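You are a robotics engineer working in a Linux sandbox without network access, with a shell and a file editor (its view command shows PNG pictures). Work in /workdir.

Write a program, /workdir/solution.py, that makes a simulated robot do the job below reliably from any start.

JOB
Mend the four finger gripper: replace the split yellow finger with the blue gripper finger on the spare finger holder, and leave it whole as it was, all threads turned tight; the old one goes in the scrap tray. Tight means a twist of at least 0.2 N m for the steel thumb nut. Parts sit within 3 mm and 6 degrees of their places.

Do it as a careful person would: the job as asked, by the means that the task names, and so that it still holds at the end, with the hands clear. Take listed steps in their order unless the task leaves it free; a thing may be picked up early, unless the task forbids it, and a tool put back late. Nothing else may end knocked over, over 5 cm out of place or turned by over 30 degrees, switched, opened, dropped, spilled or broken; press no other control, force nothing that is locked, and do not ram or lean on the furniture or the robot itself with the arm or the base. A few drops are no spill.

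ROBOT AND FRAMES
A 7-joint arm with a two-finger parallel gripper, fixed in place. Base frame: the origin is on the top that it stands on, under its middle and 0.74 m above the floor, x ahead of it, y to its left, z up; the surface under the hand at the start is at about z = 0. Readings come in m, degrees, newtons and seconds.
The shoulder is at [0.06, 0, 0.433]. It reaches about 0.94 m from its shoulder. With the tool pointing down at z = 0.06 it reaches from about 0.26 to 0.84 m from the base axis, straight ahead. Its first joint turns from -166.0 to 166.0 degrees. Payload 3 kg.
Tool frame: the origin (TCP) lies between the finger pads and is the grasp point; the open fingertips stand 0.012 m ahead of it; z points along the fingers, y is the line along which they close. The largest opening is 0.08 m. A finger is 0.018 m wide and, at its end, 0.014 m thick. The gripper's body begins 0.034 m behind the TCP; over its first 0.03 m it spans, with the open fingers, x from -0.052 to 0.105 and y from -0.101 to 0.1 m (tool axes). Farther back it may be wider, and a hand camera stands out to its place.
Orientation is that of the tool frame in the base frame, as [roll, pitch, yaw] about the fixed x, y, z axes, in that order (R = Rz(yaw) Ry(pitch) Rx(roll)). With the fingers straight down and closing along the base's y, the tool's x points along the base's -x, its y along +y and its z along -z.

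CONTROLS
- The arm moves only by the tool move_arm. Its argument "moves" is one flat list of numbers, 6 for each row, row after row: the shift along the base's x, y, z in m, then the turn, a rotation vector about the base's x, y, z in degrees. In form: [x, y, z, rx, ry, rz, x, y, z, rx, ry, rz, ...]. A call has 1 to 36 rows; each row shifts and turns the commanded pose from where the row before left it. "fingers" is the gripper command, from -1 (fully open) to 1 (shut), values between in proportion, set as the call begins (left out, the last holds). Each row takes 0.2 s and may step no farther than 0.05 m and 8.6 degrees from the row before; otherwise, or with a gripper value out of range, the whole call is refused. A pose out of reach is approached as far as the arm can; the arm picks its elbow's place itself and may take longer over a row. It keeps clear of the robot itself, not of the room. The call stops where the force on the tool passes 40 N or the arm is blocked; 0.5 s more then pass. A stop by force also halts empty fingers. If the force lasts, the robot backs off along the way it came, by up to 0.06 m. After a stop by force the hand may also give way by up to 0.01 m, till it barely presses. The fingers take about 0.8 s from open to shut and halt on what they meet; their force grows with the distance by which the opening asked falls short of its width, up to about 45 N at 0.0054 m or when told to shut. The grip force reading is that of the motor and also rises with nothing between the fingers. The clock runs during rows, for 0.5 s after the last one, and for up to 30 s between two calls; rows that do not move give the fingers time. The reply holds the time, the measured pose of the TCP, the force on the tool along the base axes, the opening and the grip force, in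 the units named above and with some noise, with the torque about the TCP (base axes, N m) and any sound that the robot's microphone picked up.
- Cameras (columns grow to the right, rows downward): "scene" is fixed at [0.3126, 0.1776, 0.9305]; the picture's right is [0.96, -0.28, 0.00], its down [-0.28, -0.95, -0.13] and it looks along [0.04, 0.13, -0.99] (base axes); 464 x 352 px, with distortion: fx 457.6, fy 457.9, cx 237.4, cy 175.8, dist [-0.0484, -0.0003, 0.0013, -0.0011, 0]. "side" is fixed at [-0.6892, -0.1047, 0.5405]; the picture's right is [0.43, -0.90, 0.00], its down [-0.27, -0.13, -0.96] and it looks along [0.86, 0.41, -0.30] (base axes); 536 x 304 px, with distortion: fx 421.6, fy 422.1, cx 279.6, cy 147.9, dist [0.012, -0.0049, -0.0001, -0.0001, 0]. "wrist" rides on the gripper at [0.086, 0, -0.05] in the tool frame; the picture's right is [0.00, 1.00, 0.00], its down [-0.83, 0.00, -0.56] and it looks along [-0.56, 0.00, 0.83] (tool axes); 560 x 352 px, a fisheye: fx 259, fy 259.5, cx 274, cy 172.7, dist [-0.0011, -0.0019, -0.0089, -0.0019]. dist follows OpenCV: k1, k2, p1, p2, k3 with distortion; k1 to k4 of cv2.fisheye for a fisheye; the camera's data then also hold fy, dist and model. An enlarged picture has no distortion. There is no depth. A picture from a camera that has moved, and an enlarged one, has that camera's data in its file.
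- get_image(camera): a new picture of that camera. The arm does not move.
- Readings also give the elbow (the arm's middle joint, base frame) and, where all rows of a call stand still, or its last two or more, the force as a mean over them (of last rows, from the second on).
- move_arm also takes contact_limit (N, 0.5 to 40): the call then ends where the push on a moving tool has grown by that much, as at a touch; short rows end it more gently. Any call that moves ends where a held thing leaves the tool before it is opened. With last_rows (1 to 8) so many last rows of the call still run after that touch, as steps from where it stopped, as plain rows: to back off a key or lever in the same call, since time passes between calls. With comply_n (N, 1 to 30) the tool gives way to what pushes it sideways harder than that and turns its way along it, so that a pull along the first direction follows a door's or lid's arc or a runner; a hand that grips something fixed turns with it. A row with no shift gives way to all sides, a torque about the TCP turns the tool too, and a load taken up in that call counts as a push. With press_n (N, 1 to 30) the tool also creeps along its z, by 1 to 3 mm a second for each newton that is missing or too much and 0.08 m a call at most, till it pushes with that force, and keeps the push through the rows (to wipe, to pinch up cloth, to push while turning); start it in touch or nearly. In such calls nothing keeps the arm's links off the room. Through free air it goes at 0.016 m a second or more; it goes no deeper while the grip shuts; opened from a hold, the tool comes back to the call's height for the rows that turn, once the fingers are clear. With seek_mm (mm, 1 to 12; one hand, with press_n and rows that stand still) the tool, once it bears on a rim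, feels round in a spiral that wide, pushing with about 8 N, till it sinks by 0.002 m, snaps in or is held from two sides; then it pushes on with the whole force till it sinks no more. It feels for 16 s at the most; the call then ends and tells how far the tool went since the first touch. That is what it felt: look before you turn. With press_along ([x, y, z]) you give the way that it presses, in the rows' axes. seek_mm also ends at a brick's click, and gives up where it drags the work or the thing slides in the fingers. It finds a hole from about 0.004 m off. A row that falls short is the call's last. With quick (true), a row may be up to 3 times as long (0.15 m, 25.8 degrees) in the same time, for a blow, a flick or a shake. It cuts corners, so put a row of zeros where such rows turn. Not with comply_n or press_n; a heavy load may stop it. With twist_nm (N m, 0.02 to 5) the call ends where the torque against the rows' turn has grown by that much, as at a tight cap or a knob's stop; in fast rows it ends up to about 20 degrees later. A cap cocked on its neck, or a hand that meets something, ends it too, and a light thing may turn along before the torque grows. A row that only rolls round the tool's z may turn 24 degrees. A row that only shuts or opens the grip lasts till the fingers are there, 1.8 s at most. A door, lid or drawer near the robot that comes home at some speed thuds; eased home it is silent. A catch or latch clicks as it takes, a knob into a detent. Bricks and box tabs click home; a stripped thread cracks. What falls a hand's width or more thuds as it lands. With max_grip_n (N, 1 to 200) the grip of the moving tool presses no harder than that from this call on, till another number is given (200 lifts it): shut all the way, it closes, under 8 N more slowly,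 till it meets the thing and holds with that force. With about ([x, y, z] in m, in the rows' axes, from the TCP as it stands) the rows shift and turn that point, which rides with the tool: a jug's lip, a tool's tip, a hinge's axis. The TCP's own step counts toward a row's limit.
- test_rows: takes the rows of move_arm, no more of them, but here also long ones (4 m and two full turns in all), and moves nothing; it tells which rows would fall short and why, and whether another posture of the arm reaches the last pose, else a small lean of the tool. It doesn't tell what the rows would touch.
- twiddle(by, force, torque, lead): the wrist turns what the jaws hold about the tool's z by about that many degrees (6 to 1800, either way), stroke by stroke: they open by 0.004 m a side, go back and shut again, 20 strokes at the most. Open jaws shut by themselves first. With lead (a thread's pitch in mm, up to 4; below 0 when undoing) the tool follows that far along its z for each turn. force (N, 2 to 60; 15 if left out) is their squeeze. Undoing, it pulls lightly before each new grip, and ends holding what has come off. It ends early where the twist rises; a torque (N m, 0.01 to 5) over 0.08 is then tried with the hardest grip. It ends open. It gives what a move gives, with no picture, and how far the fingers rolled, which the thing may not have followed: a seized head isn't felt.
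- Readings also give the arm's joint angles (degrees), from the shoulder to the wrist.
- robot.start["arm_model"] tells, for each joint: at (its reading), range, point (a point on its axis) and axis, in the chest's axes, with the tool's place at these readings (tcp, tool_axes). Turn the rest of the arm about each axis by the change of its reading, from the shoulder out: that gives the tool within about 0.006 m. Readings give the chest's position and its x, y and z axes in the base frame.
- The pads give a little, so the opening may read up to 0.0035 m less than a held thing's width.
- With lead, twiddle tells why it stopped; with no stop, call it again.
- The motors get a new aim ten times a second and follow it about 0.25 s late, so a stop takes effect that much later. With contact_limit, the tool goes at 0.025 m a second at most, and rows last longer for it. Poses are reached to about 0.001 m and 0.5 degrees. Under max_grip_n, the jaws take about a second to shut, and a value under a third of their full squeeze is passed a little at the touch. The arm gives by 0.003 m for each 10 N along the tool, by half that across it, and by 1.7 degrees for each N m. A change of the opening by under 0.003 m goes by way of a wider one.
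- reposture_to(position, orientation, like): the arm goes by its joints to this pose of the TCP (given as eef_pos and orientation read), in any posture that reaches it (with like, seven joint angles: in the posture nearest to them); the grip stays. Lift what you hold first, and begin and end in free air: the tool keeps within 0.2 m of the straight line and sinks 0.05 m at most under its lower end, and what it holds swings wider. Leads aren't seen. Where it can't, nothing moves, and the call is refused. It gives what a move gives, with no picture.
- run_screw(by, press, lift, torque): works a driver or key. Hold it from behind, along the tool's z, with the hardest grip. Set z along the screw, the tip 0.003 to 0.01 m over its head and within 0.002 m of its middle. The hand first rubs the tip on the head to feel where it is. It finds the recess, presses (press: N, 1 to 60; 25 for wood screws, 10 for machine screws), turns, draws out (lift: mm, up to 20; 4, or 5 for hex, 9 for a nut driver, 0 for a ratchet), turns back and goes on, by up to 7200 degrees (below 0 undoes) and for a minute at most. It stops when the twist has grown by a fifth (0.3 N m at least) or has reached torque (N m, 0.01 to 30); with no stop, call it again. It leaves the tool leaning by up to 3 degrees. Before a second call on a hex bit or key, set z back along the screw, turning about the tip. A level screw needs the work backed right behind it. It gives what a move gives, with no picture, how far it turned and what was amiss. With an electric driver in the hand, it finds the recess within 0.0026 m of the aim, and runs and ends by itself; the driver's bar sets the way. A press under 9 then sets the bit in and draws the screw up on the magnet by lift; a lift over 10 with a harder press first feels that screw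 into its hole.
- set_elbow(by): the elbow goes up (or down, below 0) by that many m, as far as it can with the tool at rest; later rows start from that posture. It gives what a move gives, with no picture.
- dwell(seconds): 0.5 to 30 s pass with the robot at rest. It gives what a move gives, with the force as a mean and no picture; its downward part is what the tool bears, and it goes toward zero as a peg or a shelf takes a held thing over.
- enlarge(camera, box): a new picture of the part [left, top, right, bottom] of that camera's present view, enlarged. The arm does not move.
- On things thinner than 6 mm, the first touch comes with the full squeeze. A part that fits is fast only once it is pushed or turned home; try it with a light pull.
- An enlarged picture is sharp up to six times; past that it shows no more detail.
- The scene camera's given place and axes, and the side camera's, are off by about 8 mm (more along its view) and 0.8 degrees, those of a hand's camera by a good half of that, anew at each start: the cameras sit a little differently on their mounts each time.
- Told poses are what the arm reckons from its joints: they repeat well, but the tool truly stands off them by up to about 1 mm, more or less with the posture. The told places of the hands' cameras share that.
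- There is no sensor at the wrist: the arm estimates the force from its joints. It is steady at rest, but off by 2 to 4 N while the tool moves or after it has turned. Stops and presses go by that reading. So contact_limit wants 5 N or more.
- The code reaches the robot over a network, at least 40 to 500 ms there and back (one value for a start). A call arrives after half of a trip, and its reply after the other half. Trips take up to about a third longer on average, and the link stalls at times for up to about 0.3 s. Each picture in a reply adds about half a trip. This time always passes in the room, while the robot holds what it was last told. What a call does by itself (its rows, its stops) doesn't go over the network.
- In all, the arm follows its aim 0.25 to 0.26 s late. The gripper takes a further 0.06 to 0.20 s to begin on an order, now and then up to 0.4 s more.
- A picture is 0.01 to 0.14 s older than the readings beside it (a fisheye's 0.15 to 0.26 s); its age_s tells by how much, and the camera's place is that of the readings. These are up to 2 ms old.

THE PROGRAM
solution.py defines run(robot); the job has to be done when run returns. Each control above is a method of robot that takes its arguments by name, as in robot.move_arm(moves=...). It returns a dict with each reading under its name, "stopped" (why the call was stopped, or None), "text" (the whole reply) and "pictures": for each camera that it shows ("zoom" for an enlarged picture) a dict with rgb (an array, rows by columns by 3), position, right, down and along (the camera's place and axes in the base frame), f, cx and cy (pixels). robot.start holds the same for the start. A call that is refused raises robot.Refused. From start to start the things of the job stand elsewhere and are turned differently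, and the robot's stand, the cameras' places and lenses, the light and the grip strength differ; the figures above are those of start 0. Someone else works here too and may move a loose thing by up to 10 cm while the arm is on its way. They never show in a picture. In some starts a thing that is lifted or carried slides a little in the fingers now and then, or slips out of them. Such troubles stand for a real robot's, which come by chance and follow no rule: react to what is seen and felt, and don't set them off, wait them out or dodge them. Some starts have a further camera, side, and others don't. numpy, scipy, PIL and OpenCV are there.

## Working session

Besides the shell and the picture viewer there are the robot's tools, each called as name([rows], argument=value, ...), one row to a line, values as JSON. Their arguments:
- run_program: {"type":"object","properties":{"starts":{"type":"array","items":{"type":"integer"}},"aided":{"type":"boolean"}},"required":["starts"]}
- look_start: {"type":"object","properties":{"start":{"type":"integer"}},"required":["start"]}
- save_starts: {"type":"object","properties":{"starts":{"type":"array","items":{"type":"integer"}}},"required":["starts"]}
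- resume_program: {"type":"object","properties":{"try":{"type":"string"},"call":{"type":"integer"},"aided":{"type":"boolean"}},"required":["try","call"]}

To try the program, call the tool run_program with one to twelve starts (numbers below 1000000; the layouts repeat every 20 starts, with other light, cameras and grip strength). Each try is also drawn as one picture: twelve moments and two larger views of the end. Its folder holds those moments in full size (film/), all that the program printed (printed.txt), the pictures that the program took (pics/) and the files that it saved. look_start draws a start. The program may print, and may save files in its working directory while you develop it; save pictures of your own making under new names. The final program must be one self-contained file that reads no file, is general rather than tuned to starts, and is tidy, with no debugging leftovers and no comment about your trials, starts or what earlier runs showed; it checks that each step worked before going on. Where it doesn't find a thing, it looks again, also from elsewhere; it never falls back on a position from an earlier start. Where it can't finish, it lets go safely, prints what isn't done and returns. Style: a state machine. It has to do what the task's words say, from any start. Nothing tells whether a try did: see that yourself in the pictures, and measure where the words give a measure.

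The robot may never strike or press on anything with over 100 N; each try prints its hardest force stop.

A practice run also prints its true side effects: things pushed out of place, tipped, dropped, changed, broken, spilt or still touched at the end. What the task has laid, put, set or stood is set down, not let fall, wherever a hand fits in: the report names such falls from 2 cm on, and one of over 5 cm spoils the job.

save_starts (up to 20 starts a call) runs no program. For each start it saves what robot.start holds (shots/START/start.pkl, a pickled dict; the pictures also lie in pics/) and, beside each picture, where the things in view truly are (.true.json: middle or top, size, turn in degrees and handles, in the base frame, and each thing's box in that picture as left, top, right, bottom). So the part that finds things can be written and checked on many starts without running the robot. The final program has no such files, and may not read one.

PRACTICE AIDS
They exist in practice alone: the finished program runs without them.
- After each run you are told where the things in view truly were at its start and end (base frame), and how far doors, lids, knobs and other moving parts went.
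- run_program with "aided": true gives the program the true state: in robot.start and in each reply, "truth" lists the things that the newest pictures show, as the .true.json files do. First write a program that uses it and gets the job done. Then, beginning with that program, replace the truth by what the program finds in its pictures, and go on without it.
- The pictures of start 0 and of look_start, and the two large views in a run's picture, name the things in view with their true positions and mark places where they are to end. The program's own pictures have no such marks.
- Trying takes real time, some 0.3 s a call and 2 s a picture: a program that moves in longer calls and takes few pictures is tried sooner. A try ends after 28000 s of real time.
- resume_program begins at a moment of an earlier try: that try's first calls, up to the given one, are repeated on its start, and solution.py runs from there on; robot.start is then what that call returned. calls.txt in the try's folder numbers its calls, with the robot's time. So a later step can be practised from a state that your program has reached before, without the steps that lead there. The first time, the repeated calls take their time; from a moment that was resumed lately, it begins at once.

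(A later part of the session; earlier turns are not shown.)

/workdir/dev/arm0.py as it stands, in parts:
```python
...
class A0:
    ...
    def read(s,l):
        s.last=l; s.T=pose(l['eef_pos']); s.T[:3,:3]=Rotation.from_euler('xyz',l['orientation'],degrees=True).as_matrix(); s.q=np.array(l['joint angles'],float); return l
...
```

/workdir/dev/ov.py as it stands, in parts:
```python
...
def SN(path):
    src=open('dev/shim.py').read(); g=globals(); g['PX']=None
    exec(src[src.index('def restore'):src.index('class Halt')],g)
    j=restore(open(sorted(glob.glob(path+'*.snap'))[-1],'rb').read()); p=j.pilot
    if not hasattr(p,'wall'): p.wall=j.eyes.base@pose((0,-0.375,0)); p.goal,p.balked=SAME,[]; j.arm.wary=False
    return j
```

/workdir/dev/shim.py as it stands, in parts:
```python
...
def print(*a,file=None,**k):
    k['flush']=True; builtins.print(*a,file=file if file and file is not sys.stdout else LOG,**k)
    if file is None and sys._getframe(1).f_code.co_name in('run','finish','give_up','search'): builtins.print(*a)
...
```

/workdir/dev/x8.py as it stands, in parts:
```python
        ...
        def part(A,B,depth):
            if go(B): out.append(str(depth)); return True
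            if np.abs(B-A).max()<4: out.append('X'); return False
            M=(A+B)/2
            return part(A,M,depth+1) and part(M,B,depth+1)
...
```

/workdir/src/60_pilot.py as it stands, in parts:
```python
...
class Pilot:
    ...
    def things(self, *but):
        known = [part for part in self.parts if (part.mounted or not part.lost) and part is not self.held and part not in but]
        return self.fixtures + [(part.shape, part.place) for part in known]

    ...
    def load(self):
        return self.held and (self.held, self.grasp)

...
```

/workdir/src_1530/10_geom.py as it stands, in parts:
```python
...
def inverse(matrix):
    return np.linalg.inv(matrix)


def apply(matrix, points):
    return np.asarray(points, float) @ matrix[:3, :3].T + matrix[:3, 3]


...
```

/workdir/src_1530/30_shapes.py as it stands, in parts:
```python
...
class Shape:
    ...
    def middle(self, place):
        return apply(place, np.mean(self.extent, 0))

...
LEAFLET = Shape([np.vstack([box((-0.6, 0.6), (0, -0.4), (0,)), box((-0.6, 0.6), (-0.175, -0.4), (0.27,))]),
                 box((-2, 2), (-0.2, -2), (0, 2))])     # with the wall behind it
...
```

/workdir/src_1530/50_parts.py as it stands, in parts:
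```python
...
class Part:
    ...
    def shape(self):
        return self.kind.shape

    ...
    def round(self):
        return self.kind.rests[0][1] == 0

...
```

```bash
cd /workdir && cat src/10_geom.py src/20_kin.py src/30_shapes.py
```

```text
"""Mends the four finger gripper: takes it apart, scraps the split finger, fits the spare, closes it again."""

import copy
from contextlib import suppress
from dataclasses import dataclass
from functools import cached_property, lru_cache, partial
from itertools import islice, product
from operator import itemgetter

import cv2
import numpy as np
from scipy import ndimage
from scipy.spatial import ConvexHull
from scipy.spatial.transform import Rotation

UP = np.array([0.0, 0.0, 1.0])
SAME = np.eye(4)
HEAD = itemgetter(0)


class Trouble(Exception):
    """A step did not work out."""


class NoWay(Trouble):
    """The arm can't get where it should; it has not moved."""


class Slipped(Trouble):
    """The held part has left the jaws."""


# ---------------------------------------------------------------- geometry

def pose(position=(0, 0, 0), turn=(0, 0, 0)):
    """4 x 4 transform from a position and a rotation vector in degrees."""
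    matrix = np.eye(4)
    matrix[:3, :3] = Rotation.from_rotvec(turn, degrees=True).as_matrix()
    matrix[:3, 3] = position
    return matrix


def yawed(degrees, position=(0, 0, 0)):
    return pose(position, (0, 0, degrees))


def hand_pose(position, yaw, lean=0.0):
    """Tool pointing down, its camera towards `yaw` and raised by `lean`."""
    return yawed(yaw, position) @ pose(turn=(180, 0, 0)) @ pose(turn=(0, lean, 0))


def raised(matrix, height):
    return pose(height * UP) @ matrix


def at_height(matrix, z):
    return raised(matrix, z - matrix[2, 3])


def inverse(matrix):
    return np.linalg.inv(matrix)


def apply(matrix, points):
    return np.asarray(points, float) @ matrix[:3, :3].T + matrix[:3, 3]


def heading(vector):
    return np.degrees(np.arctan2(vector[1], vector[0]))


def spun(matrix, degrees):
    """Turned about the vertical through its own origin."""
    return yawed(degrees, matrix[:3, 3]) @ pose(-matrix[:3, 3]) @ matrix


def tilt_of(matrix):
    return np.degrees(np.arccos(np.clip(matrix[2, 2], -1, 1)))


def levelled(place):
    """Upright, by the least turn."""
    axis = np.cross(place[:3, 2], UP)
    return pose(place[:3, 3], unit(axis) * tilt_of(place)) @ pose(-place[:3, 3]) @ place


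def wrap(degrees, period=360.0):
    return (degrees + period / 2) % period - period / 2


def difference(a, b):
    """Shift (m) and turn (rotation vector, degrees) that lead from pose a to pose b."""
    turn = Rotation.from_matrix(b[:3, :3] @ a[:3, :3].T).as_rotvec(degrees=True)
    return b[:3, 3] - a[:3, 3], turn


def apart(a, b):
    """Level distance between two poses."""
    return np.linalg.norm(a[:2, 3] - b[:2, 3])


def between(a, b, stride, swing):
    """Poses after a up to b, at most `stride` m and `swing` degrees apart."""
    shift, turn = difference(a, b)
    count = int(max(1, np.ceil(np.linalg.norm(shift) / stride), np.ceil(np.linalg.norm(turn) / swing)))
    steps = []
    for share in np.arange(1, count + 1) / count:
        step = pose(turn=turn * share) @ a
        step[:3, 3] = a[:3, 3] + shift * share
        steps.append(step)
    return steps


def along(poses, stride, swing):
    steps = []
    for a, b in zip(poses, poses[1:]):
        steps += between(a, b, stride, swing)
    return steps


def in_order(options, variants):
    """The variants of the options, the cheapest first, worked out only as far as they are needed.

    Options and variants begin with their cost. The options come in order, and none costs more than its variants.
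    """
    waiting = []
    for option in options:
        while waiting and waiting[0][0] <= option[0]:
            yield waiting.pop(0)
        waiting = sorted([*waiting, *variants(*option)], key=HEAD)
    yield from waiting


def unit(vectors):
    return vectors / np.maximum(np.linalg.norm(vectors, axis=-1, keepdims=True), 1e-12)


# ---------------------------------------------------------------- arm model

LINK = 0.06


class Kinematics:
    """The arm's joints, for many postures at once."""

    def __init__(self, start):
        model, chest = start["arm_model"], np.array(start["chest position"])
        self.rest = np.array(model["at"])
        self.low, self.high = np.array(model["range"], float).T
        self.low[3] = max(self.low[3], 42)      # a straighter elbow leaves no reach in hand
        self.points = np.array(model["point"]) + chest
        self.axes = unit(np.array(model["axis"]))
        self.cross = np.array([np.cross(np.eye(3), axis) for axis in self.axes])
        self.tool = pose(np.array(model["tcp"]) + chest)
        self.tool[:3, :3] = Rotation.from_matrix(np.array(model["tool_axes"]).T).as_matrix()

    def forward(self, joints):
        """Tool poses, points on the joint axes, and the axes."""
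        angles = np.radians(joints - self.rest)[:, :, None, None]
        turns = np.eye(3) + np.sin(angles) * self.cross + (1 - np.cos(angles)) * (self.cross @ self.cross)
        frame = np.tile(np.eye(4), (len(joints), 1, 1))
        points, axes = [], []
        for i, point in enumerate(self.points):
            points.append(frame[:, :3, :3] @ point + frame[:, :3, 3])
            axes.append(frame[:, :3, :3] @ self.axes[i])
            frame[:, :3, :3] = frame[:, :3, :3] @ turns[:, i]
            frame[:, :3, 3] = points[-1] - frame[:, :3, :3] @ point
        return frame @ self.tool, np.stack(points, 1), np.stack(axes, 1)

    def links(self, joints):
        """Middles of balls, LINK in radius, that cover elbow, forearm and wrist."""
        _, points, axes = self.forward(joints)
        elbow, wrist, flange = points[:, 3], points[:, 4], points[:, 6]
        bulge = wrist + 0.075 * axes[:, 5]
        return np.stack([points[:, 2], elbow + 0.06 * axes[:, 3], elbow - 0.06 * axes[:, 3], wrist, bulge, bulge - 0.1 * axes[:, 4],
                         wrist - 0.2 * axes[:, 4] + 0.03 * axes[:, 5], flange - 0.11 * axes[:, 6]], 1)

    def fold_room(self, joints):
        """Room between the wrist's bulge and the shoulder's housing when the arm is folded."""
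        _, points, axes = self.forward(joints)
        return np.linalg.norm(points[:, 4] + 0.075 * axes[:, 5] - points[:, 1] - 0.08 * axes[:, 1], axis=1) - 0.143

    def tool_at(self, joints):
        return self.forward(joints[None])[0][0]

    def solve(self, joints, goal, rounds):
        """Go to `goal` by the least joint motion, as the robot does. Also tells which postures got there."""
        for _ in range(rounds):
            tool, points, axes = self.forward(joints)
            turn = Rotation.from_matrix(goal[:3, :3] @ tool[:, :3, :3].transpose(0, 2, 1)).as_rotvec()
            error = np.hstack([goal[:3, 3] - tool[:, :3, 3], turn])
            columns = np.concatenate([np.cross(axes, tool[:, None, :3, 3] - points), axes], 2)
            gram = columns.transpose(0, 2, 1) @ columns + 1e-5 * np.eye(6)
            step = (columns @ np.linalg.solve(gram, error[:, :, None]))[:, :, 0]
            joints = joints + np.degrees(step * np.minimum(1, 0.4 / (np.abs(step).max(1, keepdims=True) + 1e-9)))
        return joints, np.abs(error).max(1) < 0.004

    def postures(self, goal):
        """A spread of all postures that reach `goal`."""
        random, middle = np.random.default_rng(0), (self.low + self.high) / 2
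        joints = random.uniform(self.low, self.high, (250, 7))
        for rounds, copies, slack in ((25, 4, 40), (8, 4, 15), (8, 0, 0)):
            joints, reached = self.solve(joints, goal, rounds)
            joints = wrap(joints - middle) + middle
            joints = joints[reached & (self.margin(joints) > -slack)]
            joints = joints[np.unique(np.round(joints / (10 + slack)), axis=0, return_index=True)[1]]
            joints = np.vstack([joints, *(random.normal(joints, slack) for _ in range(copies))])
        return joints

    def margin(self, joints):
        return np.minimum(joints - self.low, self.high - joints).min(1)


# ---------------------------------------------------------------- shapes

def oblong(x, y, corner=0.0, middle=(0, 0)):
    """Outline of a rectangle with half sides x and y and rounded corners."""
    angles = np.radians([a + b for a in (0, 90, 180, 270) for b in ((0, 30, 60, 90) if corner else (45,))])
    signs = np.repeat([(1, 1), (-1, 1), (-1, -1), (1, -1)], len(angles) // 4, axis=0)
    return middle + signs * (x - corner, y - corner) + corner * np.c_[np.cos(angles), np.sin(angles)]


def circle(radius, middle=(0, 0), count=24):
    angles = np.linspace(0, 2 * np.pi, count, endpoint=False)
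    return middle + radius * np.c_[np.cos(angles), np.sin(angles)]


def level(outline, *heights):
    """The outline laid at each height: an edge, or the corners of a prism."""
    return np.vstack([np.c_[outline, np.full(len(outline), z)] for z in heights])


def box(xs, ys, zs):
    return np.array([(x, y, z) for x in xs for y in ys for z in zs])


class Shape:
    """Convex solids, with the sharp edges and round flanks by which a camera can tell their pose."""

    def __init__(self, solids, edges=(), flanks=(), spacing=0.002):
        hulls = [ConvexHull(corners) for corners in solids]
        self.corners = [hull.points[hull.vertices] for hull in hulls]
        self.planes = [np.unique(hull.equations.round(6), axis=0) for hull in hulls]
        self.vertices = np.vstack(self.corners)
        self.triangles = np.vstack([hull.points[hull.simplices] for hull in hulls])
        self.extent = self.vertices.min(0), self.vertices.max(0)
        self.size = np.linalg.norm(np.subtract(*self.extent))
        points, tangents = [np.zeros((0, 3))], [np.zeros((0, 3))]
        for loop in edges:
            for a, b in zip(loop, np.roll(loop, -1, 0)):
                count = int(max(1, round(np.linalg.norm(b - a) / spacing)))
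                points.append(a + (b - a) * (np.arange(count)[:, None] + 0.5) / count)
                tangents.append(np.tile(unit(b - a), (count, 1)))
        self.edges, self.tangents = np.vstack(points), np.vstack(tangents)
        self.flanks = np.vstack([np.zeros((0, 6)), *flanks])

    def bottom(self, place):
        return apply(place, self.vertices)[:, 2].min()

    def middle(self, place):
        return apply(place, np.mean(self.extent, 0))

    @lru_cache(maxsize=None)
    def cloud(self, spacing):
        """Points spread over the surface."""
        points = []
        for a, b, c in self.triangles:
            count = int(max(np.linalg.norm([b - a, c - a, c - b], axis=1)) / spacing) + 1
            i, j = np.array([(i, j) for i in range(count + 1) for j in range(count + 1 - i)]).T / count
            points.append(a + i[:, None] * (b - a) + j[:, None] * (c - a))
        points = np.vstack(points)
        spread = points[np.unique(np.round(points / spacing), axis=0, return_index=True)[1]]
        return np.vstack([spread, self.vertices])

    def gap(self, points, within=0.03):
        """Least distance from the points to the shape, up to `within`; below 0 inside."""
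        near = points[((points > self.extent[0] - within) & (points < self.extent[1] + within)).all(1)]
        if not len(near):
            return within
        return min((near @ planes[:, :3].T + planes[:, 3]).max(1).min(initial=within) for planes in self.planes)

    def hides(self, points, eye, slack):
        """Which points lie behind the shape, grown by `slack`, as seen from the eye."""
        hidden = np.zeros(len(points), bool)
        for planes in self.planes:
            height = points @ planes[:, :3].T + planes[:, 3] - slack
            rise = (eye - points) @ planes[:, :3].T + 1e-12
            crossing = -height / rise
            hidden |= np.where(rise < 0, crossing, 0).max(1, initial=0) < np.where(rise > 0, crossing, 1).min(1, initial=1)
        return hidden


def flank(outline, *heights):
    """Outermost points of an upright round wall, each with its outward normal."""
    normals = circle(1.0, count=60)
    points = level(outline[np.argmax(normals @ outline.T, 1)], *heights)
    return np.hstack([points, level(normals, *np.zeros(len(heights)))])


def cross_outline(length, corner):
    block, bar = oblong(0.040, 0.045, 0.006), oblong(length, 0.017, corner)
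    quarter = np.vstack([bar[:4], [(0.040, 0.017)], block[:4]])
    half = np.vstack([quarter, quarter[::-1] * (-1, 1)])
    return np.vstack([half, -half]), block, bar


# The gripper to be mended, in its own frame: x along the studs' line, z up from the table.
SLOTS = [(x, y) for x in (-0.020, 0.020) for y in (-0.025, 0.025)]
STUDS = [(-0.068, 0.0), (0.068, 0.0)]
POCKET_Z, BODY_Z, PLATE_Z, SPACER_Z, NUT_Z, STUD_Z = 0.066, 0.072, 0.076, 0.085, 0.0975, 0.103


def make_plate():
    outline, block, bar = cross_outline(0.102, 0.006)
    holes = [oblong(0.0115, 0.0096, middle=(x, 1.008 * y)) for x, y in SLOTS]
    holes += [circle(0.0045, stud, 12) for stud in STUDS]
    return Shape([level(part, -0.004, 0.004) for part in (block, bar)],
                 [level(loop, z) for loop in [outline, *holes] for z in (-0.004, 0.004)], spacing=0.003)


def make_body():
    outline, block, bar = cross_outline(0.080, 0.008)
    solids = [level(block, 0.05, BODY_Z), level(bar, 0.05, BODY_Z), level(circle(0.04, count=12), 0, 0.05),
              box((-0.047, 0.047), (-0.047, 0.047), (0, 0.012)), *PORT.corners]
    pockets = [oblong(0.0135, 0.0135, middle=slot) for slot in SLOTS]
    return Shape(solids, [level(loop, BODY_Z) for loop in [outline, *pockets]])


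def make_finger():
    """Standing on its flange, the bellows towards +x."""
    def section(z, count):
        front, side = (np.interp(z, (0.012, 0.055, 0.092), sizes) for sizes in ((0.0087, 0.0083, 0.0048), (0.0105, 0.0101, 0.0075)))
        angles = np.linspace(-np.pi / 2, np.pi / 2, count)
        belly = np.c_[(front + 0.002) * np.cos(angles) - 0.002, side * np.sin(angles)]
        return np.vstack([(-0.008, 0.0004 - side), belly, (-0.008, side - 0.0004)])

    corner = np.array([(0.013, 0.008), (0.0118, 0.0118), (0.008, 0.013)])
    flange = np.vstack([apply(yawed(turn), level(corner, 0))[:, :2] for turn in (0, 90, 180, 270)])
    stem = [level(section(z, 7), z) for z in (0.006, 0.055, 0.094)] + [level(oblong(0.004, 0.004, middle=(-0.004, 0)), 0.098)]
    beads = [flank(section(z, 41), z - 0.001, z + 0.001) for z in np.linspace(0.0118, 0.0923, 8)]
    return Shape([level(flange, 0, 0.006), np.vstack(stem)], [level(flange, 0), level(flange, 0.006)], beads)


PORT = Shape([box((-0.018, -0.002), (0.03, 0.058), (0.015, 0.04))])
PLATE, BODY, FINGER = make_plate(), make_body(), make_finger()
STUD = Shape([level(circle(0.004, count=12), BODY_Z, STUD_Z)], [level(circle(0.003, count=12), STUD_Z)],
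             [flank(circle(0.004, count=60), *np.linspace(0.083, 0.1, 6))])
NUT = Shape([level(circle(0.013, count=12), -0.0025, 0.0075), level(circle(0.008, count=12), -0.0075, 0)],
            [level(circle(radius), z) for radius, z in ((0.0125, 0.0075), (0.0051, 0.0075), (0.0129, -0.002), (0.0081, -0.0075))],
            [flank(circle(0.01295, count=60), -0.001, 0.002, 0.005)])
SPACER = Shape([level(circle(0.0101, count=12), -0.005, 0.005)],
               [level(circle(radius), side * z) for radius, z in ((0.0101, 0.0042), (0.00455, 0.005)) for side in (-1, 1)],
               [flank(circle(0.0101, count=60), -0.002, 0.002)])
TRAY_FLOOR = 0.004
TRAY = Shape([level(oblong(0.075, 0.055, 0.008), 0, TRAY_FLOOR),
              *(box((side * 0.071, side * 0.075), (-0.052, 0.052), (0, 0.03)) for side in (-1, 1)),
              *(box((-0.072, 0.072), (side * 0.051, side * 0.055), (0, 0.03)) for side in (-1, 1))],
             [level(oblong(0.075, 0.055, 0.008), 0.03)], spacing=0.006)
LEAFLET = Shape([np.vstack([box((-0.6, 0.6), (0, -0.4), (0,)), box((-0.6, 0.6), (-0.175, -0.4), (0.27,))]),
                 box((-2, 2), (-0.2, -2), (0, 2))])     # with the wall behind it
STAND = Shape([box((-0.2, 0.148), (-0.222, 0.222), (0, 0.102))])

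# The robot's own hand, in the tool frame; a jaw is given for the opening 0.
PALM = Shape([box((-0.019, 0.019), (-0.102, 0.102), (-0.034, -0.06)), box((-0.03, 0.03), (-0.102, 0.102), (-0.06, -0.105)),
              box((-0.053, -0.02), (-0.016, 0.016), (-0.044, -0.082)), box((0.074, 0.106), (-0.0135, 0.0135), (-0.042, -0.075)),
              np.vstack([box((0.02, 0.03), (-0.012, 0.012), (-0.085, -0.105)), box((0.075, 0.09), (-0.012, 0.012), (-0.06, -0.08))]),
              level(circle(0.052, count=12), -0.1, -0.2)])
JAW = Shape([box((-0.009, 0.009), (0, 0.014), (-0.012, 0.012)),
             np.vstack([box((-0.009, 0.009), (0.004, 0.015), (-0.008,)), box((-0.0105, 0.0105), (0.01, 0.029), (-0.034,))])])


def jaws(tool, opening):
    return [(JAW, tool @ yawed(turn) @ pose((0, opening / 2, 0))) for turn in (0, 180)]
```

```bash
cd /workdir && ls runs/052_start539 runs/052_start539/film | head -80; cat dev/ov.py; cat t91.py; cat t93.py; cat t88.py; python3 -c "
import json; d=json.load(open('nooks.json')); print(len(d)); print(d[-1])"
```

```text
runs/052_start539:
calls.txt
film
film.png
log.txt
moves.txt
pics
printed.txt
s0000_survey.snap
s0027_choose.snap
s0027_search.snap
s0033_choose.snap
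s0033_search.snap
s0039_choose.snap
s0039_reach.snap
s0046_loosen.snap
s0147_lift.snap
s0150_carry.snap
s0153_set_down.snap
s0158_release.snap
s0163_choose.snap
s0163_reach.snap
s0170_loosen.snap
s0271_lift.snap
s0274_carry.snap
s0277_set_down.snap
s0282_release.snap
s0287_choose.snap
s0287_reach.snap
s0294_lift.snap
s0297_carry.snap
s0300_set_down.snap
s0305_release.snap
s0310_choose.snap
s0310_reach.snap
s0317_lift.snap
s0320_carry.snap
s0323_set_down.snap
s0328_release.snap
s0333_choose.snap
s0333_reach.snap
s0340_lift.snap
s0377_carry.snap
s0378_set_down.snap
s0384_release.snap
s0389_choose.snap
s0389_reach.snap
s0396_lift.snap
s0399_carry.snap
s0400_recover.snap
s0402_choose.snap
s0402_search.snap
s0418_choose.snap
s0418_inspect.snap
s0425_choose.snap
s0425_reach.snap
s0425_recover.snap
s0427_choose.snap
s0427_reach.snap
s0427_recover.snap
s0429_choose.snap
s0429_reach.snap
s0429_recover.snap
s0431_choose.snap
s0431_reach.snap
s0431_recover.snap
s0433_choose.snap
s0433_reach.snap
s0433_recover.snap
s0435_choose.snap
s0435_reach.snap
s0435_recover.snap
s0437_choose.snap
s0437_reach.snap
s0437_recover.snap
s0439_choose.snap
s0439_reach.snap
s0439_recover.snap
s0441_choose.snap
s0441_reach.snap
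import pickle,glob,sys,time,json
from mont import mont
for f in sorted(glob.glob('src/*.py')): exec(open(f).read())
np.set_printoptions(precision=4,suppress=True,linewidth=200)
L=lambda f:pickle.load(open(f,'rb'))
def truth(s):
    th={}
    for f in sorted(glob.glob(f'shots/{s%20}/pics/*.true.json')):
        for t in json.load(open(f))['things']:
            th[(t['name'],tuple(t.get('centre',t.get('top'))))]=t
    return th
def true_base(s): return yawed(45,[np.array(k[1]) for k in truth(s) if k[0]=='retainer plate'][0]*[1,1,0])
def draw(v,things,screens=(),k=2,wire=(),crop=None):
    im=cv2.resize(np.ascontiguousarray(v.rgb[...,::-1]),None,fx=k,fy=k,interpolation=cv2.INTER_CUBIC)
    if things:
        P,T=visible_edges(v,things,screens)
        for p in v.project(P): cv2.circle(im,tuple(int(x) for x in np.round(((p+0.5)*k-0.5)*8)),8,(255,0,255),-1,cv2.LINE_AA,3)
    for sh,pl in wire:
        for c in sh.corners:
            h=cv2.convexHull(np.round((v.project(apply(pl,c))+0.5)*k).astype(np.int32)); cv2.polylines(im,[h],True,(0,255,255),1,cv2.LINE_AA)
    if crop:
        c=((v.project(P).min(0)+v.project(P).max(0))/2*k).astype(int); x,y=np.clip(c-crop//2,0,np.maximum(np.array(im.shape[1::-1])-crop,0)); im=im[y:y+crop,x:x+crop]
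    return im
def classes(m):
    im=np.zeros(m['table'].shape+(3,),np.uint8)
    for n,c in dict(table=(60,140,60),blue=(255,100,0),red=(0,0,255),yellow=(0,220,255),plain=(140,140,140)).items(): im[m[n]]=c
    return im
def LV(f):
    v=object.__new__(View); v.__dict__.update(L(f)); v.screens=jaws(v.tool,v.opening); return v
def SN(path):
    src=open('dev/shim.py').read(); g=globals(); g['PX']=None
    exec(src[src.index('def restore'):src.index('class Halt')],g)
    j=restore(open(sorted(glob.glob(path+'*.snap'))[-1],'rb').read()); p=j.pilot
    if not hasattr(p,'wall'): p.wall=j.eyes.base@pose((0,-0.375,0)); p.goal,p.balked=SAME,[]; j.arm.wary=False
    return j
exec(open('dry.py').read().split("if __name__")[0]); V=True
C=json.load(open('nooks.json')); k=int(sys.argv[1])
def free(p,tool,opening,part,axial=False):
    if not axial: return p.tightness(tool,opening,part) is not None
    for back in (0,0.015,0.03,0.045):
        T=tool@pose((0,0,-back)); palm,tips=p.hand(T,opening)
        if tips[:,2].min()<0.0005 or palm[:,2].min()<0.0015 or p.gap(palm,part)<0.0015 or p.gap(tips+0.002*UP,part)<0.002: return False
    return p.tightness(T,opening,part) is not None
def can(job,part,ups=(0,),skews=(0,),zs=None,slack=SLACK,axial=False,leans=None):
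    p=job.pilot; place=part.place; cloud=apply(place,part.shape.cloud(0.005)); holds=part.kind.holds
    if zs and part.shape is FINGER: holds=[((0,0,z),c,w,0) for z in zs for c,w in (((1,0,0),0.0165),((0,1,0),0.02))]
    for point,closing,width,cost in holds:
        centre=apply(place,point); bottom=cloud[np.linalg.norm(cloud[:,:2]-centre[:2],axis=1)<0.02,2].min()
        if closing is None and abs(place[2,2])>0.8: yaws=np.arange(0,360,7.5)
        else:
            line=unit(np.cross(place[:3,2],UP)) if closing is None else place[:3,:3]@closing
            yaws=[heading(line)+a+s for a in ((90,-90) if abs(line[2])<0.4 else ()) for s in skews]
        for yaw,lean,up in product(yaws,leans or np.arange(-35,56,5),ups):
            tool=hand_pose((*centre[:2],max(centre[2],bottom+0.0012+tip_depth(lean))+up),yaw,lean)
            if free(p,tool,width+slack,part,axial) and len(p.postures_for(raised(tool,0.1),[tool])): return True
    return False
for d,n in C[k::2]:
    job=SN('%s/s%04d_reach'%(d,n)); part=job.part
    if part.mounted: continue
    r=dict(leans=can(job,part))
    if not r['leans']:
        r.update(up=can(job,part,ups=(0.008,) if part.shape is FINGER else (0.003,)),skew=can(job,part,skews=(-15,15)),skew30=can(job,part,skews=(-30,30)),ends=can(job,part,zs=(0.012,0.038,0.065,0.09)),slack=can(job,part,slack=0.006),axial=can(job,part,axial=True))
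        r['all']=can(job,part,ups=(0,0.008) if part.shape is FINGER else (0,0.003),skews=(-15,0,15),zs=(0.012,0.038,0.065,0.09),slack=0.008)
        for o in job.parts:
            if o is not part and not o.lost and not o.mounted and apart(o.place,part.place)<0.2:
                o.lost=True; r['w/o '+o.name]=can(job,part); o.lost=False
    print(d[5:],n,part.name,[a for a in r if r[a]],flush=True)
exec(open('dry.py').read().split("if __name__")[0]); V=True
C=json.load(open('nooks.json')); k=int(sys.argv[1])
for d,n in C[k::2]:
    job=SN('%s/s%04d_reach'%(d,n)); B=job.eyes.base; part=job.part; t=time.time()
    grips=job.planner.grips(part,tilt_of(part.place)>30 and part is not job.scrap); got=None
    for c,goal,on,grasp,w in in_order(in_order(islice(grips,40),job.errands),job.plans):
        if len(job.pilot.postures_for(goal,on)): got=1; break
    if got:
        tool=part.place@inverse(grasp); T=inverse(B)@tool; print(d[5:],n,part.name,'%.1f'%c,'hold',inverse(grasp)[:3,3].round(3),'tips %.4f'%job.pilot.hand(tool,0.02)[1][:,2].min(),'skew %.0f'%np.degrees(np.arcsin(grasp[1,2])),'yaw %.0f lean %.0f'%(heading(T[:3,0]),np.degrees(np.arcsin(T[2,0]))),w,'%.0fs'%(time.time()-t),flush=True)
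    else: print(d[5:],n,part.name,'NONE %.0fs'%(time.time()-t),flush=True)
exec(open('dry.py').read().split("if __name__")[0]); V=True
import re,os
C=[('runs/048_start339',436)]
for d in sorted(glob.glob('runs/049*')+glob.glob('runs/050*')):
    if not os.path.exists(d+'/log.txt'): continue
    L_=open(d+'/log.txt').read().split('\n'); seen={}
    for a,b in zip(L_,L_[1:]):
        if (b.startswith('reach: the arm has no way') or '] drag ' in b) and (m:=re.match(r'\[(\d+) .*?\] reach (.*)',a)): seen.setdefault(m[2],int(m[1]))
    C+=[(d,n) for n in seen.values()]
json.dump(C,open('nooks.json','w'))
ims=[]
for d,n in C:
    job=SN('%s/s%04d_reach'%(d,n)); B=job.eyes.base; part=job.part; P=inverse(B)@part.place
    print(d[5:],n,part.name,part.shape.middle(P).round(3),'axis',P[:3,2].round(2),'mounted',part.mounted)
    im=np.full((300,400,3),255,np.uint8); px=lambda p:np.round(np.c_[200+p[:,0]*900,150-p[:,1]*900]).astype(np.int32)
    for sh,pl in job.pilot.things()+[(LEAFLET,job.pilot.leaflet)]:
        for c in sh.corners[:1 if sh is LEAFLET else 9]:
            q=apply(inverse(B)@pl,c); cv2.polylines(im,[cv2.convexHull(px(q))],True,(0,0,255) if pl is part.place else (0,0,0) if q[:,2].max()>0.04 else (150,150,150),1,cv2.LINE_AA)
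    cv2.putText(im,'%s %d z%.0f'%(d[-3:],n,1000*part.shape.middle(P)[2]),(5,15),0,0.5,(200,0,0)); cv2.rectangle(im,(0,0),(399,299),(0,0,0)); ims.append(im)
while len(ims)%4: ims.append(ims[0]*0)
cv2.imwrite('v/nooks.png',np.vstack([np.hstack(ims[i:i+4]) for i in range(0,len(ims),4)]))
20
['runs/050_start437', 447]
```

```bash
cd /workdir && diff <(cat src/*.py) <(cat src_push/*.py); tail -80 runs/052_start539/log.txt | cut -c1-220 | head -60
```

```text
3d2
< import copy
7c6
< from itertools import islice, product
---
> from itertools import islice, product, takewhile
788a788,791
>     @property
>     def pushed_at(self):
>         return np.unique([(round(x, 2), y, z) for (x, y, z), *_ in self.holds], axis=0)
> 
793,795c796
<                 *(((0, 0, z), (1, 0, 0), width, cost) for z, width, cost in ((0.05, 0.0165, 3.0), (0.025, 0.0165, 3.0), (0.003, 0.026, 9.0))),
<                 *(((0, 0, z), (0, 1, 0), width, cost) for z, width, cost in ((0.05, 0.02, 3.0), (0.025, 0.02, 3.0), (0.003, 0.026, 9.0))),
<                 ((-0.0015, 0, 0.09), (1, 0, 0), 0.014, 9.0), ((-0.002, 0, 0.09), (0, 1, 0), 0.016, 9.0))
---
>                 *(((0, 0, z), closing, width, 3.0) for z in (0.05, 0.025) for closing, width in (((1, 0, 0), 0.0165), ((0, 1, 0), 0.02))))
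837a839,841
>     def gap(self, points):
>         return self.shape.gap(apply(inverse(self.place), points))
> 
856a861
>         self.force, self.torque = np.array(reply["wrist_force"]), np.array(reply["ft_torque"])
960c965
<     return np.interp(np.linalg.norm(apply(tool, (0, 0, -0.21)) - (*SHOULDER, 0.433)), (0.15, 0.25, 0.4), (6, 2.2, 0))
---
>     return 30 * max(0, 0.29 - np.linalg.norm(apply(tool, (0, 0, -0.21)) - (*SHOULDER, 0.433)))
1015a1021,1025
>     def fits(self, tool, *but):
>         """Whether there is room for the shut hand at this pose."""
>         palm, tips = self.hand(tool, 0)
>         return palm[:, 2].min() > 0.002 and self.gap(np.vstack([palm, tips]), *but) > 0.002
> 
1310c1320
<             self.pilot.go_to_see(point, 0.17 + part.shape.size / 2, (0, 20, -20), views, part)
---
>             self.pilot.go_to_see(point, 0.17 + part.shape.size / 2, (0, 20), views, part)
1459c1469
<         """Cost, tool pose and width of each free grip on the part. Shallow and skewed grips are a last resort."""
---
>         """Cost, tool pose and width of each free grip on the part."""
1461c1471
<         cloud, lying = apply(place, part.shape.cloud(0.005)), abs(place[2, 2]) <= 0.8
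---
>         cloud = apply(place, part.shape.cloud(0.005))
1463,1464d1472
<         leans = (-26, -15, 35, 46, 0, 18) if to_turn_over else part.kind.lean + np.arange(-50, 41, 5)
<         makeshifts = list(product((0, 15, -15)[:1 + 2 * lying], (False, True)[:2 - part.mounted]))
1468c1476
<             if closing is None and not lying:
---
>             if closing is None and abs(place[2, 2]) > 0.8:
1473,1476c1481,1484
<             for (column, yaw), (row, lean), (skew, shallow) in product(enumerate(yaws), enumerate(leans), makeshifts):
<                 tips = centre[2] - 0.0025 if shallow else bottom + 0.0012
<                 tool = hand_pose((*centre[:2], max(centre[2] + part.kind.rise * (not to_turn_over), tips + tip_depth(lean))), yaw + skew, lean)
<                 awkward = abs(wrap(yaw - usual)) / 120 + 4 * (len(yaws) > 2 and column % 4 > 0) + 9 * (skew != 0) + 11 * shallow
---
>             leans = (-26, -15, 35, 46, 0, 18) if to_turn_over else part.kind.lean + np.arange(-50, 41, 5)
>             for (column, yaw), (row, lean) in product(enumerate(yaws), enumerate(leans)):
>                 tool = hand_pose((*centre[:2], max(centre[2] + part.kind.rise * (not to_turn_over), bottom + 0.0012 + tip_depth(lean))), yaw, lean)
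>                 awkward = abs(wrap(yaw - usual)) / 120 + 4 * (len(yaws) > 2 and column % 4 > 0)
1480c1488
<                 options.append((cost + awkward, tool, width + 0.0015 * (skew != 0)))
---
>                 options.append((cost + awkward, tool, width))
1488a1497,1536
>     def pushes(self, part):
>         """Ways to push the part towards the open with the shut jaws: cost, the tool's pose beside the part, and its shift."""
>         pilot, options = self.pilot, []
>         cloud = apply(raised(part.place, 0.002 - min(0, part.shape.bottom(part.place))), part.shape.cloud(0.005))
>         low = [other for other in pilot.parts if not other.lost and apply(other.place, other.shape.vertices)[:, 2].max() < 0.02]
>         tall = np.vstack([apply(place, shape.cloud(0.01)) for shape, place in pilot.things(*low, part, self.tray)])
>         for middle in apply(part.place, part.kind.pushed_at):
>             near = cloud[np.linalg.norm(cloud[:, :2] - middle[:2], axis=1) < 0.015]
>             for way, length in product(level(circle(1.0, count=24), 0), (0.03, 0.05, 0.08)):
>                 slant, end = abs(way @ part.place[:3, 2]) * (not part.round), middle + length * way
>                 gain = min(0.11, self.openness(end, tall)) - self.openness(middle, tall)
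>                 swept = np.vstack([near + share * length * way for share in np.linspace(0, 1, 9)])
>                 if gain > 0.012 and not 0.8 < slant < 0.96 and self.eyes.map.room(end[None])[0] > 0.02:
>                     if pilot.gap(swept, part, *low) > min(0, pilot.gap(near, part, *low)) - 0.001:
>                         shoved = sum(other.gap(swept) < 0 for other in low if other is not part)
>                         options.append((40 * (0.08 - gain) + 5 * length + slant + 1.5 * shoved, middle * (1, 1, 0), length * way))
>         return in_order(sorted(options, key=HEAD), partial(self.pushers, part))
> 
>     def openness(self, point, tall):
>         """Level distance from the point to the leaflet and to the nearest of the tall points."""
>         return min(np.linalg.norm(tall[:, :2] - point[:2], axis=1).min(), apply(inverse(self.pilot.leaflet), point)[1] + 0.04)
> 
>     def pushers(self, part, cost, middle, shift):
>         """The best of the hand's poses, low behind the part, that have room for this push."""
>         pilot, way, found = self.pilot, unit(shift), 0
>         usual = heading(SHOULDER - middle[:2])
>         for awkward, yaw, lean in sorted((abs(wrap(yaw - usual)) / 120 + abs(lean) / 30, yaw, lean)
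>                                          for yaw, lean in product(range(0, 360, 15), (0, 20, -20, 35, -35, 48))):
>             last = hand_pose(middle + shift - 0.015 * way + (0.0025 + tip_depth(lean)) * UP, yaw, lean)
>             last[:2, 3] -= 0.012 * last[:2, 2]
>             if last[:3, 2] @ way < -0.6 or not pilot.fits(last, part):
>                 continue
>             line = [pose(-back * way) @ last for back in np.arange(0.005, np.linalg.norm(shift) + 0.08, 0.005)]
>             clear = takewhile(lambda tool: pilot.fits(tool, part), line)
>             first = next((tool for tool in clear if (tool[:3, 3] - middle) @ way < 0 and pilot.tightness(tool, 0) is not None), None)
>             if first is not None:
>                 yield cost + awkward + folding(raised(first, 0.1)), first, last[:3, 3] - first[:3, 3]
>                 if (found := found + 1) == 3:
>                     return
> 
1609a1658,1660
>     def to_turn_over(self, part):
>         return tilt_of(part.place) > 30 and part is not self.scrap
> 
1718c1769,1771
<         grips = self.planner.grips(part, tilt_of(part.place) > 30 and part is not self.scrap)
---
>         if not part.mounted and not any(self.planner.grips(part, self.to_turn_over(part))):
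>             return self.push
>         grips = self.planner.grips(part, self.to_turn_over(part))
1740a1794,1812
>     def push(self):
>         """Pushes a part that the jaws can't get round towards the open, and comes back the same way."""
>         part, arm, planner = self.part, self.arm, self.planner
>         *_, tool, shift = self.pilot.go((cost, planner.above(tool, None, 0.05), [tool, pose(shift) @ tool], tool, shift)
>                                         for cost, tool, shift in islice(planner.pushes(part), 30))
>         arm.spread(0)
>         if not self.eyes.watch(arm.look()):
>             return self.choose
>         part.lost = True
>         arm.follow([raised(tool, 0.04)])
>         if not arm.feel(tool[2, 3], 0.003):
>             raise Trouble(f"the jaws met something on their way behind the {part.name}")
>         arm.move(pose(shift) @ tool, stride=0.004, contact_limit=10)
>         part.place = pose(0.7 * (arm.tool - tool)[:3, 3]) @ part.place
>         arm.move(tool, stride=0.005, contact_limit=15)
>         arm.feel(tool[2, 3] + 0.05, 0.004, limit=12)
>         self.shaken = True
>         return self.recover
> 
1788d1859
<         part.lost = abs(self.pilot.grasp[1, 2]) > 0.17 and not part.mounted      # gripped askew, it may have turned
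   fit best_of [414, 418] q 0.60 [0.  1.  1.4] [-0.7  5.3 -0.7]
   fit best_of [414, 418] q 0.61 [0.  0.  0.3] [0.  0.3 0. ]
   recognise split yellow finger [414, 418] [446.3 367.   49. ] 1.46 [385.1 402.   14.6] yaw 61.6 tilt 93.6
[418 t851 cpu87] inspect  
   fit confirm [421, 425] q 0.90 [-0.2  0.2 -0. ] [-0.2 -0.1  0.6]
   fit confirm [421, 425] q 0.94 [ 0.   0.3 -0.6] [-0.2 -0.4  0.5]
   fit confirm [421, 425] q 0.86 [-0.   0.2 -0.7] [ 0.3 -0.2  0.3]
[425 t873 cpu88] reach split yellow finger 
reach: the arm has no way to get there
[425 t873 cpu91] recover split yellow finger 
[427 t878 cpu91] reach split yellow finger 
reach: the arm has no way to get there
[427 t878 cpu93] recover split yellow finger 
[429 t883 cpu93] reach split yellow finger 
reach: the arm has no way to get there
[429 t883 cpu96] recover split yellow finger 
[431 t888 cpu96] reach split yellow finger 
reach: the arm has no way to get there
[431 t888 cpu99] recover split yellow finger 
[433 t892 cpu99] reach split yellow finger 
reach: the arm has no way to get there
[433 t892 cpu101] recover split yellow finger 
[435 t897 cpu101] reach split yellow finger 
reach: the arm has no way to get there
[435 t897 cpu104] recover split yellow finger 
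[437 t902 cpu104] reach split yellow finger 
reach: the arm has no way to get there
[437 t902 cpu107] recover split yellow finger 
[439 t906 cpu107] reach split yellow finger 
reach: the arm has no way to get there
[439 t906 cpu109] recover split yellow finger 
[441 t911 cpu109] reach split yellow finger 
reach: the arm has no way to get there
[441 t911 cpu112] recover split yellow finger 
[443 t916 cpu112] reach split yellow finger 
reach: the arm has no way to get there
[443 t916 cpu115] recover split yellow finger 
[445 t920 cpu115] reach split yellow finger 
reach: the arm has no way to get there
[445 t920 cpu117] recover split yellow finger 
[447 t925 cpu117] reach split yellow finger 
reach: the arm has no way to get there
[447 t925 cpu120] recover split yellow finger 
[449 t929 cpu120] reach split yellow finger 
reach: the arm has no way to get there
[449 t929 cpu122] recover split yellow finger 
[451 t934 cpu123] reach split yellow finger 
reach: the arm has no way to get there
[451 t934 cpu125] recover split yellow finger 
[453 t939 cpu125] reach split yellow finger 
reach: the arm has no way to get there
[453 t939 cpu128] recover split yellow finger 
[455 t944 cpu128] reach split yellow finger 
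reach: the arm has no way to get there
[455 t944 cpu131] recover split yellow finger 
[457 t948 cpu131] reach split yellow finger 
reach: the arm has no way to get there
[457 t948 cpu134] recover split yellow finger 
[459 t953 cpu134] reach split yellow finger 
reach: the arm has no way to get there
```

View /workdir/runs/052_start539/film.png

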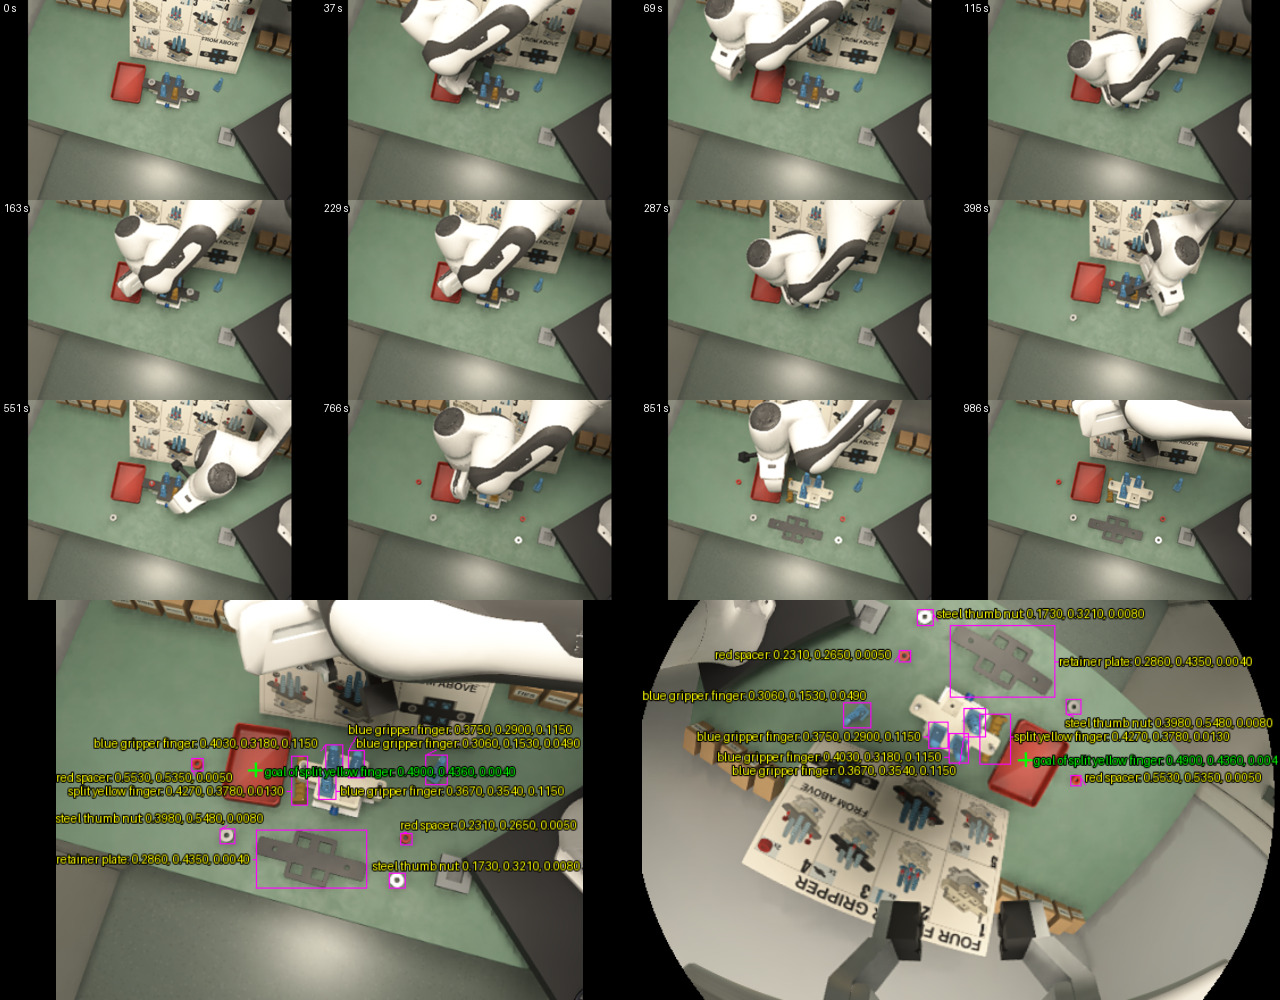

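```bash
cd /workdir && cat > t96.py <<'E'
exec(open('dry.py').read().split("if __name__")[0]); V=True
C=json.load(open('nooks.json'))
if ['runs/052_start539',425] not in C: C.append(['runs/052_start539',425]); json.dump(C,open('nooks.json','w'))
ims=[]
for d,n in C:
    job=SN('%s/s%04d_reach'%(d,n)); B=job.eyes.base; part=job.part; P=inverse(B)@part.place
    print(d[5:],n,part.name,part.shape.middle(P).round(3),'axis',P[:3,2].round(2),'mounted',part.mounted)
    im=np.full((260,400,3),255,np.uint8); px=lambda p:np.round(np.c_[200+p[:,0]*900,130-p[:,1]*900]).astype(np.int32)
    for sh,pl in job.pilot.things()+[(LEAFLET,job.pilot.leaflet)]:
        for c in sh.corners[:1 if sh is LEAFLET else 9]:
            q=apply(inverse(B)@pl,c); cv2.polylines(im,[cv2.convexHull(px(q))],True,(0,0,255) if pl is part.place else (0,0,0) if q[:,2].max()>0.04 else (150,150,150),1,cv2.LINE_AA)
    cv2.putText(im,'%s %d z%.0f'%(d[-3:],n,1000*part.shape.middle(P)[2]),(5,15),0,0.5,(200,0,0)); cv2.rectangle(im,(0,0),(399,259),(0,0,0)); ims.append(im)
while len(ims)%4: ims.append(ims[0]*0)
cv2.imwrite('v/nooks.png',np.vstack([np.hstack(ims[i:i+4]) for i in range(0,len(ims),4)]))
E
python3 t96.py; (python3 t93.py 0 > o1.txt & python3 t93.py 1 > o2.txt; wait); cat o1.txt o2.txt
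```

```text
048_start339 436 split yellow finger [0.072 0.044 0.012] axis [ 0.62 -0.78 -0.04] mounted False
049_start404 656 spare blue finger [-0.065  0.081  0.011] axis [-0.83 -0.56 -0.05] mounted False
049_start407 591 split yellow finger [0.018 0.094 0.013] axis [-0.88  0.47 -0.04] mounted False
049_start412 55 far thumb nut [0.068 0.    0.098] axis [0. 0. 1.] mounted True
049_start412 607 split yellow finger [0.009 0.077 0.01 ] axis [ 0.84  0.53 -0.09] mounted False
049_start415 1383 near spacer [-0.077 -0.033  0.01 ] axis [-0.34  0.94 -0.01] mounted False
049_start417 730 spare blue finger [-0.133  0.201  0.01 ] axis [-0.47  0.88 -0.08] mounted False
049_start418 497 split yellow finger [0.071 0.053 0.011] axis [ 0.97 -0.23 -0.08] mounted False
050_start420 193 spare blue finger [-0.076 -0.031  0.014] axis [-0.86 -0.5  -0.14] mounted False
050_start421 230 far spacer [-0.105  0.047  0.006] axis [0.01 0.   1.  ] mounted False
050_start421 665 far thumb nut [0.156 0.002 0.013] axis [-0.02 -1.    0.  ] mounted False
050_start425 125 spare blue finger [-0.1   -0.075  0.011] axis [-0.68  0.73 -0.05] mounted False
050_start426 108 spare blue finger [-0.059 -0.044  0.011] axis [-0.73  0.68 -0.06] mounted False
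050_start428 170 spare blue finger [ 0.1   -0.123  0.011] axis [ 1.   -0.02 -0.05] mounted False
050_start431 89 spare blue finger [0.007 0.081 0.011] axis [ 1.   -0.03 -0.08] mounted False
050_start434 463 far thumb nut [ 0.069 -0.049  0.013] axis [1. 0. 0.] mounted False
050_start436 164 far thumb nut [ 0.016 -0.104  0.009] axis [-0.   -0.01  1.  ] mounted False
050_start436 242 far spacer [-0.117 -0.003  0.005] axis [ 0.   -0.01  1.  ] mounted False
050_start437 331 far thumb nut [-0.024 -0.076  0.009] axis [0.01 0.   1.  ] mounted False
050_start437 447 far spacer [0.063 0.064 0.011] axis [-0.36  0.93  0.01] mounted False
052_start539 425 split yellow finger [ 0.081 -0.     0.012] axis [ 0.28 -0.96 -0.06] mounted False
048_start339 436 split yellow finger 33.1 hold [ 0.012 -0.     0.002] tips 0.0116 skew -15 yaw -67 lean 30 0.0275 5s
049_start407 591 split yellow finger NONE 3s
049_start412 607 split yellow finger 28.0 hold [-0.001  0.012  0.078] tips 0.0052 skew -15 yaw -133 lean 50 0.0165 6s
049_start417 730 spare blue finger 21.7 hold [-0.001  0.012  0.078] tips 0.0049 skew -0 yaw -62 lean 46 0.015 30s
050_start420 193 spare blue finger NONE 1s
050_start421 665 far thumb nut 17.4 hold [-0.003 -0.     0.002] tips 0.0009 skew -15 yaw 104 lean 35 0.027100000000000003 2s
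050_start426 108 spare blue finger NONE 1s
050_start431 89 spare blue finger NONE 1s
050_start436 164 far thumb nut NONE 5s
050_start437 331 far thumb nut NONE 5s
052_start539 425 split yellow finger NONE 3s
049_start404 656 spare blue finger 33.1 hold [-0.003  0.     0.003] tips 0.0021 skew 15 yaw -131 lean 35 0.0275 2s
049_start412 55 far thumb nut 1.7 hold [0.   0.   0.01] tips 0.0937 skew 0 yaw -180 lean 14 0.0256 5s
049_start415 1383 near spacer NONE 0s
049_start418 497 split yellow finger 17.7 hold [-0.01  -0.     0.078] tips 0.0035 skew -15 yaw -178 lean 40 0.0195 7s
050_start421 230 far spacer NONE 4s
050_start425 125 spare blue finger NONE 1s
050_start428 170 spare blue finger NONE 1s
050_start434 463 far thumb nut NONE 0s
050_start436 242 far spacer NONE 5s
050_start437 447 far spacer 28.3 hold [-0.012  0.     0.   ] tips 0.0073 skew -15 yaw 96 lean -26 0.021500000000000002 6s
```

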